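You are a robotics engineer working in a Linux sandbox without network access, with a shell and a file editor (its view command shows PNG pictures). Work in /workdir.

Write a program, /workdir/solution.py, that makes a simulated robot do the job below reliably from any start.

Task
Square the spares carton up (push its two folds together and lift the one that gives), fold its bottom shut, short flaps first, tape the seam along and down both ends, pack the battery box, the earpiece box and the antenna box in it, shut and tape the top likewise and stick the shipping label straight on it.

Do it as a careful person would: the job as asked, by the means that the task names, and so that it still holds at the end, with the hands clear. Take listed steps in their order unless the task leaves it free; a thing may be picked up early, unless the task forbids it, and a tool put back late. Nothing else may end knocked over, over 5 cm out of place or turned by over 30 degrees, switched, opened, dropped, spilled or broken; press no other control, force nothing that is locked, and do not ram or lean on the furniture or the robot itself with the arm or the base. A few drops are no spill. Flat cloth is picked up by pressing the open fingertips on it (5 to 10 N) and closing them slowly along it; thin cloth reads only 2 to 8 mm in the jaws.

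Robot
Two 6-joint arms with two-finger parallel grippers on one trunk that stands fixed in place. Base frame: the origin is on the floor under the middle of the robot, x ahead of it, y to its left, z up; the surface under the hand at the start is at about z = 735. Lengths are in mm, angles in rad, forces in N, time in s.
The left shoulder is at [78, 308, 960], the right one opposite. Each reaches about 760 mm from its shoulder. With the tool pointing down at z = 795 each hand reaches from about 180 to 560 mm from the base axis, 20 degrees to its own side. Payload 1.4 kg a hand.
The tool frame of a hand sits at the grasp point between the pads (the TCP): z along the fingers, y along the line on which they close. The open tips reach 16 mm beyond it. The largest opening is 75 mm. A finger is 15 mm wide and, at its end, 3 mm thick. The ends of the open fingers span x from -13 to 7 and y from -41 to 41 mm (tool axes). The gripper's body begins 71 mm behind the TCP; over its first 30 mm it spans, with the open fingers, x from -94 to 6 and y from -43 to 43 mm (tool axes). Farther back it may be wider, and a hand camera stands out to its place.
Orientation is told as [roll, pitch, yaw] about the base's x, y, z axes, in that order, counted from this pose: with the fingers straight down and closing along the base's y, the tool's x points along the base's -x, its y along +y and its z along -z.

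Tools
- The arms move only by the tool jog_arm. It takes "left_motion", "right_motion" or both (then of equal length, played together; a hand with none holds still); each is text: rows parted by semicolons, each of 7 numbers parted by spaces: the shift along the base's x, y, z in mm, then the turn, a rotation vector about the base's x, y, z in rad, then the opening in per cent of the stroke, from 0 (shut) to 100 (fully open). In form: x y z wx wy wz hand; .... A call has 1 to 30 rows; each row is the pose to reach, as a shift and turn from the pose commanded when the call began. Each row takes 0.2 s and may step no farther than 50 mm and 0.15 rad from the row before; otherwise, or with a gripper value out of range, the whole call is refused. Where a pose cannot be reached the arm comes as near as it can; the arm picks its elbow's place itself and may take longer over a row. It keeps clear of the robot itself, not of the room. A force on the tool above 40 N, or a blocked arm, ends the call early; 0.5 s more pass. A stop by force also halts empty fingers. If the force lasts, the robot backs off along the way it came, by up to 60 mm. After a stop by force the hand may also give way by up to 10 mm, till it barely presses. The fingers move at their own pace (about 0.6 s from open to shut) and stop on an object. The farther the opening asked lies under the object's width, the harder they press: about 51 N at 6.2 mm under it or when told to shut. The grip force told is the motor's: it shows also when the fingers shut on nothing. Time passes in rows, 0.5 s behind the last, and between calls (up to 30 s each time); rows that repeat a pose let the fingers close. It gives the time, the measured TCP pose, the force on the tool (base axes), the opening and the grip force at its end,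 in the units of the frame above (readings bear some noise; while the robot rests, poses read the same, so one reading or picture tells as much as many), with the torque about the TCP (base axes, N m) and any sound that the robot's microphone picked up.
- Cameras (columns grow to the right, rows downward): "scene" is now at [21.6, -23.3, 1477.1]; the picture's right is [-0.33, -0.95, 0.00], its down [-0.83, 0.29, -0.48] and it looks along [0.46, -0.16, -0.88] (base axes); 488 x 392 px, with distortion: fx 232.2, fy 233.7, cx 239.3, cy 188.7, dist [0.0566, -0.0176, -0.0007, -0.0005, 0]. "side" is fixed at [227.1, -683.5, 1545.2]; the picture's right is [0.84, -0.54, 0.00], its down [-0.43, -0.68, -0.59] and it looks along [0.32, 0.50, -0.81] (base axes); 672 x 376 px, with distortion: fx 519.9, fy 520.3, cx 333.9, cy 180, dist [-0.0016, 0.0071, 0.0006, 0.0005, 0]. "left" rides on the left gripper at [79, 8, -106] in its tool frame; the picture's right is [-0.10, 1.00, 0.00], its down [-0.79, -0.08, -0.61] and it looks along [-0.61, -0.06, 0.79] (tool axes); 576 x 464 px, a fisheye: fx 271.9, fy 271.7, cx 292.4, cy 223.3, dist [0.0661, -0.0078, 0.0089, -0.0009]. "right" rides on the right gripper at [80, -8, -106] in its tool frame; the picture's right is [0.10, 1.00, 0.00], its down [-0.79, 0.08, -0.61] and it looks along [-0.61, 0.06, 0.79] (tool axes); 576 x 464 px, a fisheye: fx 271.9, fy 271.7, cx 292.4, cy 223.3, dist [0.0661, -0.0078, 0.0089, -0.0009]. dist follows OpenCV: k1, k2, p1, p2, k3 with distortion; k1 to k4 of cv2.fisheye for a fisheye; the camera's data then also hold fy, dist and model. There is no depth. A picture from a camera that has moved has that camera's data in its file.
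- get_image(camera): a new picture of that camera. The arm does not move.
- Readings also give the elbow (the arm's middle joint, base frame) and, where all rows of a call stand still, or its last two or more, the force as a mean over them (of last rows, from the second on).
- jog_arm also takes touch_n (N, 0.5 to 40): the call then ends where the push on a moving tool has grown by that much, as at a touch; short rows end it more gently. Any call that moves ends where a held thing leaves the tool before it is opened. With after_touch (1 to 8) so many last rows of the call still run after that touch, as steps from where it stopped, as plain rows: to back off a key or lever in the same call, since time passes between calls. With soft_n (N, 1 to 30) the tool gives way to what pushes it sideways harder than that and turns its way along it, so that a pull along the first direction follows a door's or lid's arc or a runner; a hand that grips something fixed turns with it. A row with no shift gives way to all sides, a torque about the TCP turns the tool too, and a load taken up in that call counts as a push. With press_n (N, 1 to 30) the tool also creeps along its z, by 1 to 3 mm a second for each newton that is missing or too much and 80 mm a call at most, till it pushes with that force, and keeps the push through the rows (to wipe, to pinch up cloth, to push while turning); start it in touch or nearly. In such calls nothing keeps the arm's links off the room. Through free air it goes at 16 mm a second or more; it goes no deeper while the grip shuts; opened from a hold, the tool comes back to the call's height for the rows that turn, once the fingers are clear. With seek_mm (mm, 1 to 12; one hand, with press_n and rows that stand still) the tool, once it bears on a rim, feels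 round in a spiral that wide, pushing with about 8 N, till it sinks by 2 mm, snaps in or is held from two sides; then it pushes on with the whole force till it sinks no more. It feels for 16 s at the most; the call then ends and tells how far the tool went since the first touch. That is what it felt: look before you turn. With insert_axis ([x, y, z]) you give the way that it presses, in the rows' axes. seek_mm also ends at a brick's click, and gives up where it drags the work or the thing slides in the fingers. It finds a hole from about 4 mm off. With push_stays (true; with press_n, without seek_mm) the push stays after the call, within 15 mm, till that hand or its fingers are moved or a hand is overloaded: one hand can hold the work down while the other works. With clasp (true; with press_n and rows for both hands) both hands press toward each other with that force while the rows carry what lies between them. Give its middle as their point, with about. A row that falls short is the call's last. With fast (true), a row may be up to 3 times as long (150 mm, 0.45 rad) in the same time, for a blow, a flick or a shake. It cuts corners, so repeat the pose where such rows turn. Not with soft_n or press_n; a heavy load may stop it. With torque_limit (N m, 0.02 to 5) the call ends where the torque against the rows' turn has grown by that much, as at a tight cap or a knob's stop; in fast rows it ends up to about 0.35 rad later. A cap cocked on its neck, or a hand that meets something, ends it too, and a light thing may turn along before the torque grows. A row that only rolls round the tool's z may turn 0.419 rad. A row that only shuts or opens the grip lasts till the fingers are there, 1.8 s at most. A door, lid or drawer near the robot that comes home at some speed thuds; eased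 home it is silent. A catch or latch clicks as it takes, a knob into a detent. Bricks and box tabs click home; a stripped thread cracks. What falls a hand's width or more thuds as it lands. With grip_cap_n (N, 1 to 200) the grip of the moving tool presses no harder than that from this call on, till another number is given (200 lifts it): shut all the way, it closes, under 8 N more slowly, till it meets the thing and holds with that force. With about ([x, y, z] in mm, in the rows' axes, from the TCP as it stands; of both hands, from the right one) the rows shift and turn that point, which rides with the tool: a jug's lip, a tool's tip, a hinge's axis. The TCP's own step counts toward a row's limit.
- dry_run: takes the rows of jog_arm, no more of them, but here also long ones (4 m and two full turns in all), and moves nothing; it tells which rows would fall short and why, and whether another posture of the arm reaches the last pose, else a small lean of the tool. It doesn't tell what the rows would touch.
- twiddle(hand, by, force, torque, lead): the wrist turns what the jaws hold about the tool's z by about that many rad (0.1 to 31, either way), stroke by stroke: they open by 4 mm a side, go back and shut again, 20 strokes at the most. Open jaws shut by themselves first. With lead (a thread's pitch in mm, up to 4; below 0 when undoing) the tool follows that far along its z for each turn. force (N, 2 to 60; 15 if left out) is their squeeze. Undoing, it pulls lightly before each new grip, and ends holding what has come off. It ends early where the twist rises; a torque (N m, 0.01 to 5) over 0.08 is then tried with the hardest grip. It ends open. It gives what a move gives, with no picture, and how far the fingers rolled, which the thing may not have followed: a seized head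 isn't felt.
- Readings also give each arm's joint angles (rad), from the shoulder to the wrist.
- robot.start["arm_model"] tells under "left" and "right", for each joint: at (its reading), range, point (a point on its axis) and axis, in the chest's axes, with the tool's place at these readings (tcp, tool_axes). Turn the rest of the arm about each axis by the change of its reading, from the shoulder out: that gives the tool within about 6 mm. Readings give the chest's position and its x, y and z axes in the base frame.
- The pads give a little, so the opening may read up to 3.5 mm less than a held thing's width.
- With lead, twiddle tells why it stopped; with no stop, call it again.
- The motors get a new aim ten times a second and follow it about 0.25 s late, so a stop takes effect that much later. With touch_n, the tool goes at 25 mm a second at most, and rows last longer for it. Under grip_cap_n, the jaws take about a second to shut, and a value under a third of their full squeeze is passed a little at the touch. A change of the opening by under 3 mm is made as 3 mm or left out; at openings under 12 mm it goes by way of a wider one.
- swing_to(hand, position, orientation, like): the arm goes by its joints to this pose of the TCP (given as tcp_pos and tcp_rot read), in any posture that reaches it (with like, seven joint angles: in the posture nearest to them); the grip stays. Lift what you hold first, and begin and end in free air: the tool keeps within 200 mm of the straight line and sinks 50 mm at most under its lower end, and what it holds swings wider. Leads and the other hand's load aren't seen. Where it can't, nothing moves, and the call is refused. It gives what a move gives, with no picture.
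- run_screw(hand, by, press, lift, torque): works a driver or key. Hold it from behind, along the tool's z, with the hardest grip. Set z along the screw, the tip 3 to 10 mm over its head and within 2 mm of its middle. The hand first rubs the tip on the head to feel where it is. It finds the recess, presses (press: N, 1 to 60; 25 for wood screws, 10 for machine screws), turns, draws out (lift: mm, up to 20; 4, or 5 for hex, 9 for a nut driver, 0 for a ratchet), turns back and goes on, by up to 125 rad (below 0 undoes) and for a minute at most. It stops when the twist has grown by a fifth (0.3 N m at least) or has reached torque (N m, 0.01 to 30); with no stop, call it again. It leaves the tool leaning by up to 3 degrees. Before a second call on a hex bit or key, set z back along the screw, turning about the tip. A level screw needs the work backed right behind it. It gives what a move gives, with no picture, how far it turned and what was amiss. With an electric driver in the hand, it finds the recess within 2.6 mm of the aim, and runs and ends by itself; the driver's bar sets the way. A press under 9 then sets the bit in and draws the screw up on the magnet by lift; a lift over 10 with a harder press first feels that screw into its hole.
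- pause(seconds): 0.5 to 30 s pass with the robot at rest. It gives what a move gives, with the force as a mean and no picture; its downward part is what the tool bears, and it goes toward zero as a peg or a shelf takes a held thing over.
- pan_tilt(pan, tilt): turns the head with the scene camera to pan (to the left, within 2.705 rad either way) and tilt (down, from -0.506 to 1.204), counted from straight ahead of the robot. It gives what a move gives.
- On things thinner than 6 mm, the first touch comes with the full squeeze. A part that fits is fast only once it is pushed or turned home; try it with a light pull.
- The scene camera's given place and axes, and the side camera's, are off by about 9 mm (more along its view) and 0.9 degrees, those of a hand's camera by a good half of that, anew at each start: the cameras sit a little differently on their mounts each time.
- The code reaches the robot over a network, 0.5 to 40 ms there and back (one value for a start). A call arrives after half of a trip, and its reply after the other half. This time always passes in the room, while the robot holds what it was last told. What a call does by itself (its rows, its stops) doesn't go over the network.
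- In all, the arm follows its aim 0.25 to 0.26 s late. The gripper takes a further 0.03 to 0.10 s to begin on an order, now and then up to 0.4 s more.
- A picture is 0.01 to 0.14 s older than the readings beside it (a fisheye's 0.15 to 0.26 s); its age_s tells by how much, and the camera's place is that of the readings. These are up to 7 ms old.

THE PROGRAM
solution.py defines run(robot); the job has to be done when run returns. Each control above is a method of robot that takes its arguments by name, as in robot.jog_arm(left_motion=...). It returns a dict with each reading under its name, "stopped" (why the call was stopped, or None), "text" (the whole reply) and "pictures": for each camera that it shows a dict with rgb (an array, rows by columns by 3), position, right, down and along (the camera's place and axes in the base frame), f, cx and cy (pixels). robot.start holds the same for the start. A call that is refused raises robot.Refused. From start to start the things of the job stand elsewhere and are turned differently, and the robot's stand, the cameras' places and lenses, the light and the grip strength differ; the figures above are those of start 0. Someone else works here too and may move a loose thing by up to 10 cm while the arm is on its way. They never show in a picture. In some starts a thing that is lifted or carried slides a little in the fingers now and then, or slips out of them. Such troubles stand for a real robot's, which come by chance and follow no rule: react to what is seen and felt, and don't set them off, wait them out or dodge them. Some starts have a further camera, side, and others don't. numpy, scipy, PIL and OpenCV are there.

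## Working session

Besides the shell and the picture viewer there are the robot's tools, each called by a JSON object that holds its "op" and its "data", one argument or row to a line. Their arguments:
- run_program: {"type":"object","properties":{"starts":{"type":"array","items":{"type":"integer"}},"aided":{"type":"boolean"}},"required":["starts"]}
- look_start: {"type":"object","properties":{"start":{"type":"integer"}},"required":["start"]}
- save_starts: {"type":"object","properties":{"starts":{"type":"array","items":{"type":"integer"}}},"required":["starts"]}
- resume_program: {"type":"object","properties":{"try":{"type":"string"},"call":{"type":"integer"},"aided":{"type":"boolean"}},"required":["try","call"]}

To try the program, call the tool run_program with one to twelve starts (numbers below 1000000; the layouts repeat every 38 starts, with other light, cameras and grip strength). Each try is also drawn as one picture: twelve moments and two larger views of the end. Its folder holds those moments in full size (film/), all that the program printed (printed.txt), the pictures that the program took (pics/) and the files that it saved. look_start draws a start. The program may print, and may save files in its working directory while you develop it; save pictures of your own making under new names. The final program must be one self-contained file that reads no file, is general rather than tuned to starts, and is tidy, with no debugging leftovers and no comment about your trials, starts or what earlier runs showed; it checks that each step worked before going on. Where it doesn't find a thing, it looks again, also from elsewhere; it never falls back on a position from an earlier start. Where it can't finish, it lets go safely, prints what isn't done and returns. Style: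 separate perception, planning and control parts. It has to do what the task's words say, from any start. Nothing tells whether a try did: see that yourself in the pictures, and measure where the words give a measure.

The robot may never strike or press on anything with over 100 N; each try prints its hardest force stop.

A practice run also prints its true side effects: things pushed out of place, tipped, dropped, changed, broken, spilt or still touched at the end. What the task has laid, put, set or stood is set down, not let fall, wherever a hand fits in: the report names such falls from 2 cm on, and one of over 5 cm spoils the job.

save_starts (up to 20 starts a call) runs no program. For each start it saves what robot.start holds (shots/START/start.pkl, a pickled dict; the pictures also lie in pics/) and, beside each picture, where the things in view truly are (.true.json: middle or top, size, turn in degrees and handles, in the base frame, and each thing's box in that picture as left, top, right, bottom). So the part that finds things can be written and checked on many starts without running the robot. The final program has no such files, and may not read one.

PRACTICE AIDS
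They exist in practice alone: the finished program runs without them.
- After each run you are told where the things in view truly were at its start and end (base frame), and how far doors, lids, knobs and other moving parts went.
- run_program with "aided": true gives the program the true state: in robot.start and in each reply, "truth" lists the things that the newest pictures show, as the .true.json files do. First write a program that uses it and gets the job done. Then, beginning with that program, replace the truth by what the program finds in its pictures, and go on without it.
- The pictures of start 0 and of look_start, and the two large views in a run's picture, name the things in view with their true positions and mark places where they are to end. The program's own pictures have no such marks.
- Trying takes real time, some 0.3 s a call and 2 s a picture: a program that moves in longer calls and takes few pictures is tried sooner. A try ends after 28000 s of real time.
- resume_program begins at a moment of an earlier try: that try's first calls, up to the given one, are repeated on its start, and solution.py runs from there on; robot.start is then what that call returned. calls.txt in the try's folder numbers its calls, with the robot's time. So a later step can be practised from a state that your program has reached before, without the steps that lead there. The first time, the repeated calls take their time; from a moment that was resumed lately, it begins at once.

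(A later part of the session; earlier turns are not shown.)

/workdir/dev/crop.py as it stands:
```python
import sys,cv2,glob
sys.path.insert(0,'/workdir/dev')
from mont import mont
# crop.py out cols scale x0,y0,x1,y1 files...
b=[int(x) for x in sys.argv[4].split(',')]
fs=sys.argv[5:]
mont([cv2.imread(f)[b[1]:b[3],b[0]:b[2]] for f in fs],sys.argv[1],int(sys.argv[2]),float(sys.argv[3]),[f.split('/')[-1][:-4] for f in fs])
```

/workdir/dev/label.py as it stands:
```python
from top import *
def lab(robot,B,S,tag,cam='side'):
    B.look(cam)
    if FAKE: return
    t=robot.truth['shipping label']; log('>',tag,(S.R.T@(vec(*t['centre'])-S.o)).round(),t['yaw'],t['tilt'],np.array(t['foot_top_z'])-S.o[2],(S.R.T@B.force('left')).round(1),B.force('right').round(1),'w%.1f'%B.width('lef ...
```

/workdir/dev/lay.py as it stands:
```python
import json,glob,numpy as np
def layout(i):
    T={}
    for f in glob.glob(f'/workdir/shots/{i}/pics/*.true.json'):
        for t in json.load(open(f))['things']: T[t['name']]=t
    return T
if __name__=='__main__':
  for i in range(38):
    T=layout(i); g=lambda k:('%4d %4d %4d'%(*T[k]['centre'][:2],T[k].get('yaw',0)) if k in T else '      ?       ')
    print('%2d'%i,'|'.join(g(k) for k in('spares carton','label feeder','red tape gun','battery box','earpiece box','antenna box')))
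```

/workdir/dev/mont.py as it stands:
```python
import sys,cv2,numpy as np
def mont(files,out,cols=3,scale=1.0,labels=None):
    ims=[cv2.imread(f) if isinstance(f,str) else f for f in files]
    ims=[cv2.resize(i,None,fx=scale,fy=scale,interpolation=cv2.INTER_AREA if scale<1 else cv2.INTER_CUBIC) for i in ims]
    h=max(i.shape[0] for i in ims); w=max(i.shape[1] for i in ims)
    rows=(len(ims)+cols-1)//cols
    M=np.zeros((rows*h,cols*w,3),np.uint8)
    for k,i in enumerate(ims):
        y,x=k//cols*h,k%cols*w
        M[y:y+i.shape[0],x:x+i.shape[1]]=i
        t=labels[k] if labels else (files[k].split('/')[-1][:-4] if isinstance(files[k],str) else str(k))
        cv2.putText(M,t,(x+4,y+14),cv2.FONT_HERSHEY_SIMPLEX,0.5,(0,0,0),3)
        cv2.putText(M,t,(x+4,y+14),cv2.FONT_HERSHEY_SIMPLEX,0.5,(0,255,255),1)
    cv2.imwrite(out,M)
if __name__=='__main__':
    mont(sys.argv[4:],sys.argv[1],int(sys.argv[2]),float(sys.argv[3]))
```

View /workdir/v/a.png

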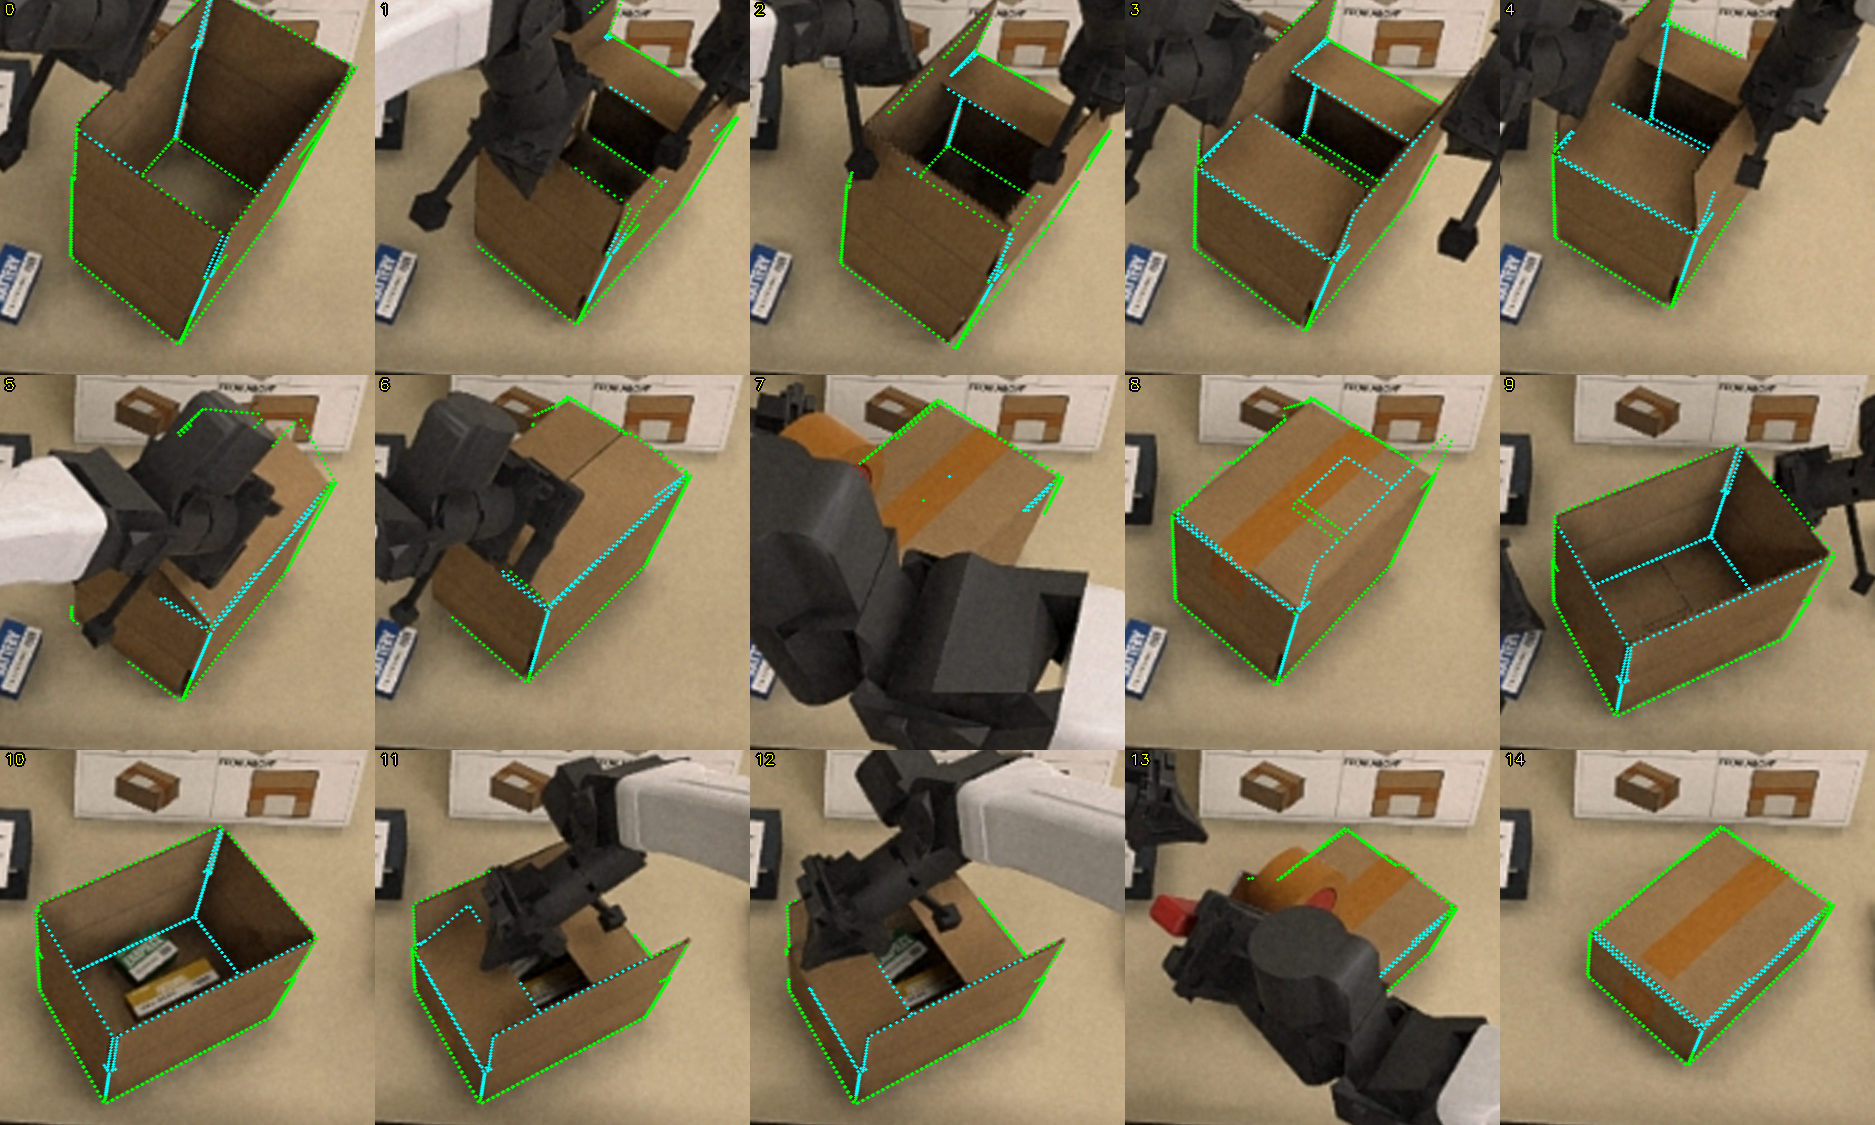

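```bash
cd /workdir
ls runs/070*/pics | grep scene.png | tail -24 | tr '\n' ' '; grep -n "^    (1\|^    (-" runs/070*/log.txt | cut -c1-150 | tail -18; python3 dev/crop.py v/a.png 4 3.2 190,70,340,220 $(ls runs/070*/pics/*scene.png | tail -18 | sed -n '1p;2p;4p;5p;6p;7p;8p;9p')
```

```text
548_scene.png 549_scene.png 559_scene.png 561_scene.png 563_scene.png 565_scene.png 567_scene.png 569_scene.png 571_scene.png 573_scene.png 578_scene.png 580_scene.png 583_scene.png 585_scene.png 587_scene.png 589_scene.png 591_scene.png 593_scene.png 595_scene.png 597_scene.png 599_scene.png 601_scene.png 603_scene.png 613_scene.png 95:    (139, -48, 14) (array([126.,   6., -46.]), 12) (array([136.,  -2., -49.]), 13, 'n', 3, 3) [-5.6 -1.1 -0.4] rip
99:    (139, -25, 14) (array([127.,   6., -27.]), 12) (array([136.,  -4., -31.]), 13, 'n', 3, 4) [-6.2 -1.9  1. ] snap, rip
103:    (139, 0, 18) (array([128.,   9.,   2.]), 16) (array([136.,  -2.,  -1.]), 18, 'n', 4, 4) [-5.9 -1.3 -0.1] rip
107:    (125, 12, 18) (array([66., 19., 21.]), 11) (array([70., 18., 17.]), 11, 'n', 16, 0) [-1.1 -0.5 -3.2] rip
111:    (105, 26, 28) (array([70., 12., 21.]), 23) (array([73.,  5., 18.]), 24, 'n', 8, 2) [ 0.4 -0.6 -5.1] rip
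126:    (-30, 24, 38) (array([-42.,   2.,  17.]), 36) (array([-30.,  -7.,  17.]), 39, 'n', 1, 5) [-0.7 -0.4 -7.2] rip, rip
130:    (-85, 24, 42) (array([-98.,   1.,  14.]), 40) (array([-83.,  -6.,  17.]), 44, 'n', 1, 5) [-0.2  0.3 -7.4] rip, rip
135:    (-115, 24, 40) (array([-124.,   -2.,   14.]), 39) (array([-108.,   -8.,   17.]), 43, 'n', 0, 4) [-0.7 -0.6 -5.2] None
139:    (-135, 22, 41) (array([-153.,   -7.,   -1.]), 38) (array([-137.,  -12.,    1.]), 43, 'n', -2, 6) [-0.1 -0.4 -1.7] None
143:    (-150, 15, 42) (array([-155.,   -5.,    3.]), 41) (array([-141.,  -13.,    6.]), 45, 'n', -1, 7) [ 0.1 -0.2 -1.1] None
147:    (-155, -8, 43) (array([-160.,    0.,  -11.]), 42) (array([-144.,   -8.,   -7.]), 46, 'n', 0, 5) [ 0.8  0.6 -1.5] None
151:    (-155, -12, 43) (array([-145.,   -7.,  -11.]), 44) (array([-137.,  -13.,   -8.]), 48, 'n', -1, 7) [ 5.8  0.9 -2. ] None
155:    (-155, -50, 44) (array([-145.,   -4.,  -47.]), 46) (array([-137.,   -9.,  -43.]), 49, 'n', 1, 6) [ 5.3 -0.4 -1.2] snap, rip
159:    (-155, -50, 40) (array([-146.,   -2.,  -47.]), 42) (array([-136.,  -10.,  -43.]), 46, 'n', 0, 6) [ 4.9 -1.  -1.3] None
163:    (-155, -50, 37) (array([-145.,   -2.,  -46.]), 39) (array([-136.,  -10.,  -45.]), 43, 'n', 0, 6) [ 5.1 -0.7 -1.1] snap
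167:    (-155, -50, 37) (array([-157.,    6.,  -45.]), 37) (array([-145.,   -5.,  -45.]), 40, 'n', 2, 4) [ 0.1 -0.1 -0.8] None
171:    (-180, -40, 35) (array([-180.,    7.,  -34.]), 35) (array([-165.,   -5.,  -33.]), 39, 'n', 3, 5) [-0.6 -1.1 -0. ] None
175:    (-180, 50, 35) (array([-181.,    8.,   56.]), 35) (array([-167.,   -5.,   57.]), 38, 'n', 3, 5) [-0.5 -1.2 -0.1] None
```

View /workdir/v/a.png

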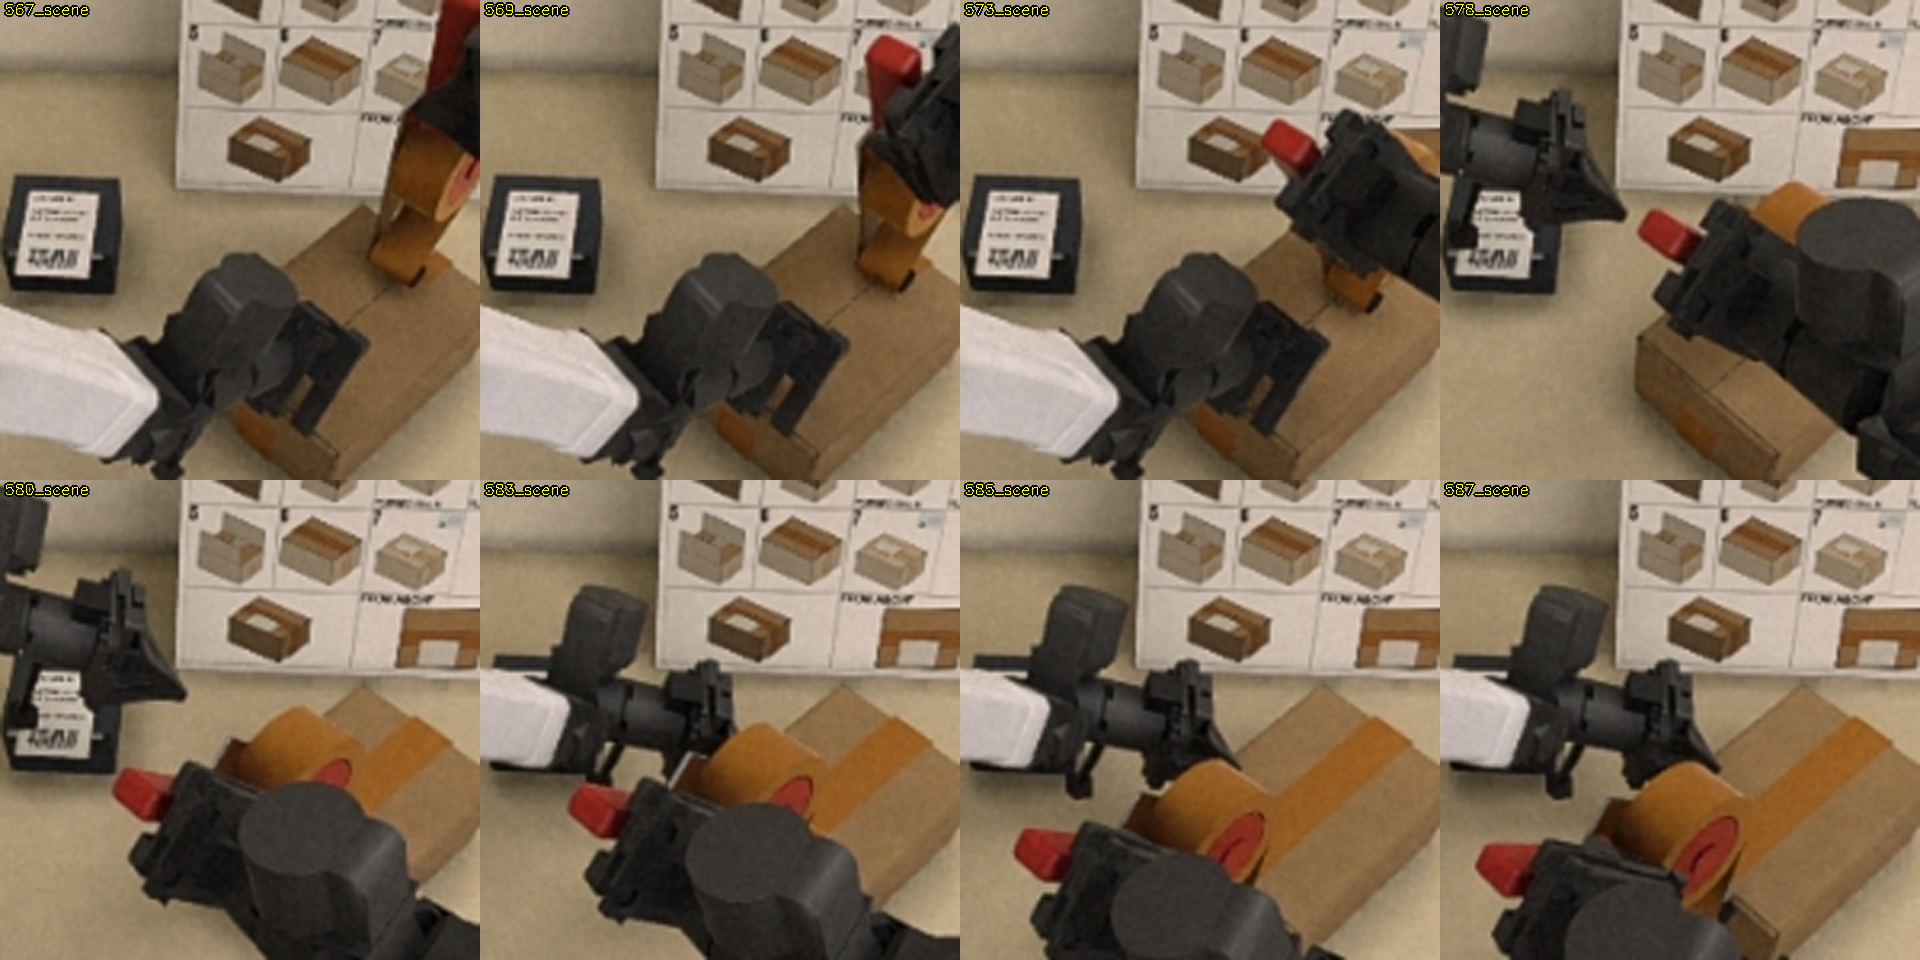

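```bash
cd /workdir; cat runs/014*/solution.py; grep -v pic runs/014*/log.txt | cut -c1-170 | head -48; cat runs/073*/solution.py | tail -12
```

```text
import sys
sys.path.insert(0,'/workdir/dev')
from dbg import *
from ctl import *
def run(robot):
    robot=Spy(robot); B=Body(robot); watch(B)
    c=vec(450,-95,735); a=np.radians(-90); u=vec(np.cos(a),np.sin(a),0); v=np.cross(EZ,u)
    RL=frame(-EZ+0.0*v+0.7*u,-v); RR=frame(u*0.05+v*0.05-EZ,-v)
    A=c-120*u; C=c+290*u
    tip=lambda p,R,**k: Aim(p-16*R[:,2],R,**k)
    B.jaws(left=0,right=0)
    B.travel(left=tip(A-15*u+EZ*60,RL),right=tip(C+15*u+EZ*90,RR))
    B.go(left=tip(A-15*u+EZ*2,RL,push=-2*EZ),right=tip(C+15*u+EZ*2,RR,push=-2*EZ),step=25)
    B.go(left=tip(A-2*u+EZ*2,RL,push=2*u-2*EZ),right=tip(C+2*u+EZ*2,RR,push=-2*u-2*EZ),step=10)
    B.go(left=Aim(push=8*u-3*EZ),right=Aim(push=-8*u-2*EZ),ramp=2)
    B.look('left');B.look('right');B.look('scene')
    B.go(left=Aim(push=28*u-3*EZ),right=Aim(push=-28*u),ramp=2)
    robot.brief(); log(B.force('left'),B.force('right'))
    p=B.aim['right'].p
    for h in (3,6,10,15,22,30):
        B.go(right=Aim(p+EZ*h-u*(170-np.sqrt(170**2-h*h))),step=4)
        robot.brief(h); log(B.force('left'),B.force('right'))
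        if robot.truth['spares carton left wall']['now']>30 or np.linalg.norm(B.pose('left')[0]-B.pose('right')[0])<380: break
    B.look('left');B.look('right');B.look('scene')
#1 t1   L [372 228 950] F[1 1 0] w0.0 R [ 304 -138  982] F[0 1 0] w0.0  
#2 t4   L [450  51 811] F[-2  1  0] w0.0 R [ 448 -398  841] F[-1  0  0] w0.0  
#3 t5   L [448  52 750] F[4 0 1] w0.0 R [ 449 -399  751] F[-1 -1  2] w0.0  
#4 t6   L [447  35 749] F[-4  3  2] w0.0 R [ 449 -388  751] F[ 2 -4  1] w0.0  
#5 t7   L [447  34 750] F[-7  8  4] w0.0 R [ 448 -385  750] F[-6 -7  2] w0.0  
#9 t10   L [444  28 752] F[-8 27  4] w0.0 R [ 448 -378  752] F[ -3 -23   1] w0.0  
     carton [449.0, -92.0, 737.0] -89.0 0 wall 2.7 2.7 bot LRFB [0.0, -0.0, 0.0, 0.0] top [0.0, -0.0, 0.0, 0.0]
[  0.3 -26.6  -2.5] [-0.1 26.2 -0.1]
#10 t11   R [ 449 -378  753] F[  2 -25  -1] w0.0  
    3 carton [449.0, -92.0, 737.0] -89.0 0 wall 2.9 2.9 bot LRFB [0.0, -0.0, 0.0, 0.0] top [0.0, -0.0, 0.0, 0.0]
[  0.4 -26.8  -2.7] [-0.2 26.3  0.9]
#11 t12   R [ 449 -377  757] F[ -1 -26   1] w0.0  
    6 carton [449.0, -92.0, 737.0] -89.0 0 wall 4.0 4.0 bot LRFB [0.0, -0.0, 0.0, 0.0] top [0.0, -0.0, 0.0, 0.0]
[  0.4 -26.8  -2.7] [-0.2 26.3  0.6]
#12 t13   R [ 448 -377  762] F[  0 -25   1] w0.0  
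    10 carton [449.0, -92.0, 737.0] -90.0 0 wall 5.8 5.8 bot LRFB [0.0, -0.0, 0.0, 0.0] top [0.0, -0.0, 0.0, 0.0]
[  0.4 -26.8  -2.7] [-0.1 26.2  0.1]
#13 t14   R [ 448 -376  770] F[  6 -28   1] w0.0  
    15 carton [449.0, -92.0, 737.0] -89.0 0 wall 8.5 8.5 bot LRFB [0.0, -0.0, 0.0, 0.0] top [0.0, -0.0, 0.0, 0.0]
[  0.4 -26.8  -2.7] [-0.1 26.  -1.2]
#14 t15   R [ 447 -375  778] F[  2 -24   1] w0.0  
    22 carton [449.0, -93.0, 737.0] -90.0 0 wall 11.2 11.2 bot LRFB [0.0, -0.0, 0.0, 0.0] top [0.0, -0.0, 0.0, 0.0]
[  0.4 -26.7  -2.6] [ 0.  25.9 -1.6]
#15 t16   R [ 447 -372  789] F[ -1 -26   4] w0.0  
    30 carton [449.0, -93.0, 737.0] -90.0 0 wall 15.4 15.4 bot LRFB [0.0, -0.0, 0.0, 0.0] top [0.0, -0.0, 0.0, 0.0]
[  0.4 -26.7  -2.6] [ 0.2 25.6 -3.3]
import sys,os
sys.path.insert(0,'/workdir/dev')
from top import *
def run(robot):
    robot=Spy(robot); B=Body(robot); restore(B,'071',555); watch(B)
    B.look('scene'); truth_room(B,robot); S=Stand(485,-151,836,d(-44)); B.room['carton']=[Block(S.o-50*EZ,S.R,(124,89,55))]
    log(robot.truth.get('shipping label'),robot.truth.get('label feeder'))
    B.travel('right',tip(vec(640,-150,930),att(75,10,0),grip=100)); B.look('right'); B.travel('right',Aim(vec(330,-480,950),att(20,0,0)))
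    B.travel('left',tip(vec(500,150,850),att(70,0,0),grip=100)); B.look('left')
    B.travel('left',tip(vec(520,150,815),att(70,0,90),grip=40)); B.look('left'); B.look('side'); B.look('scene')
```

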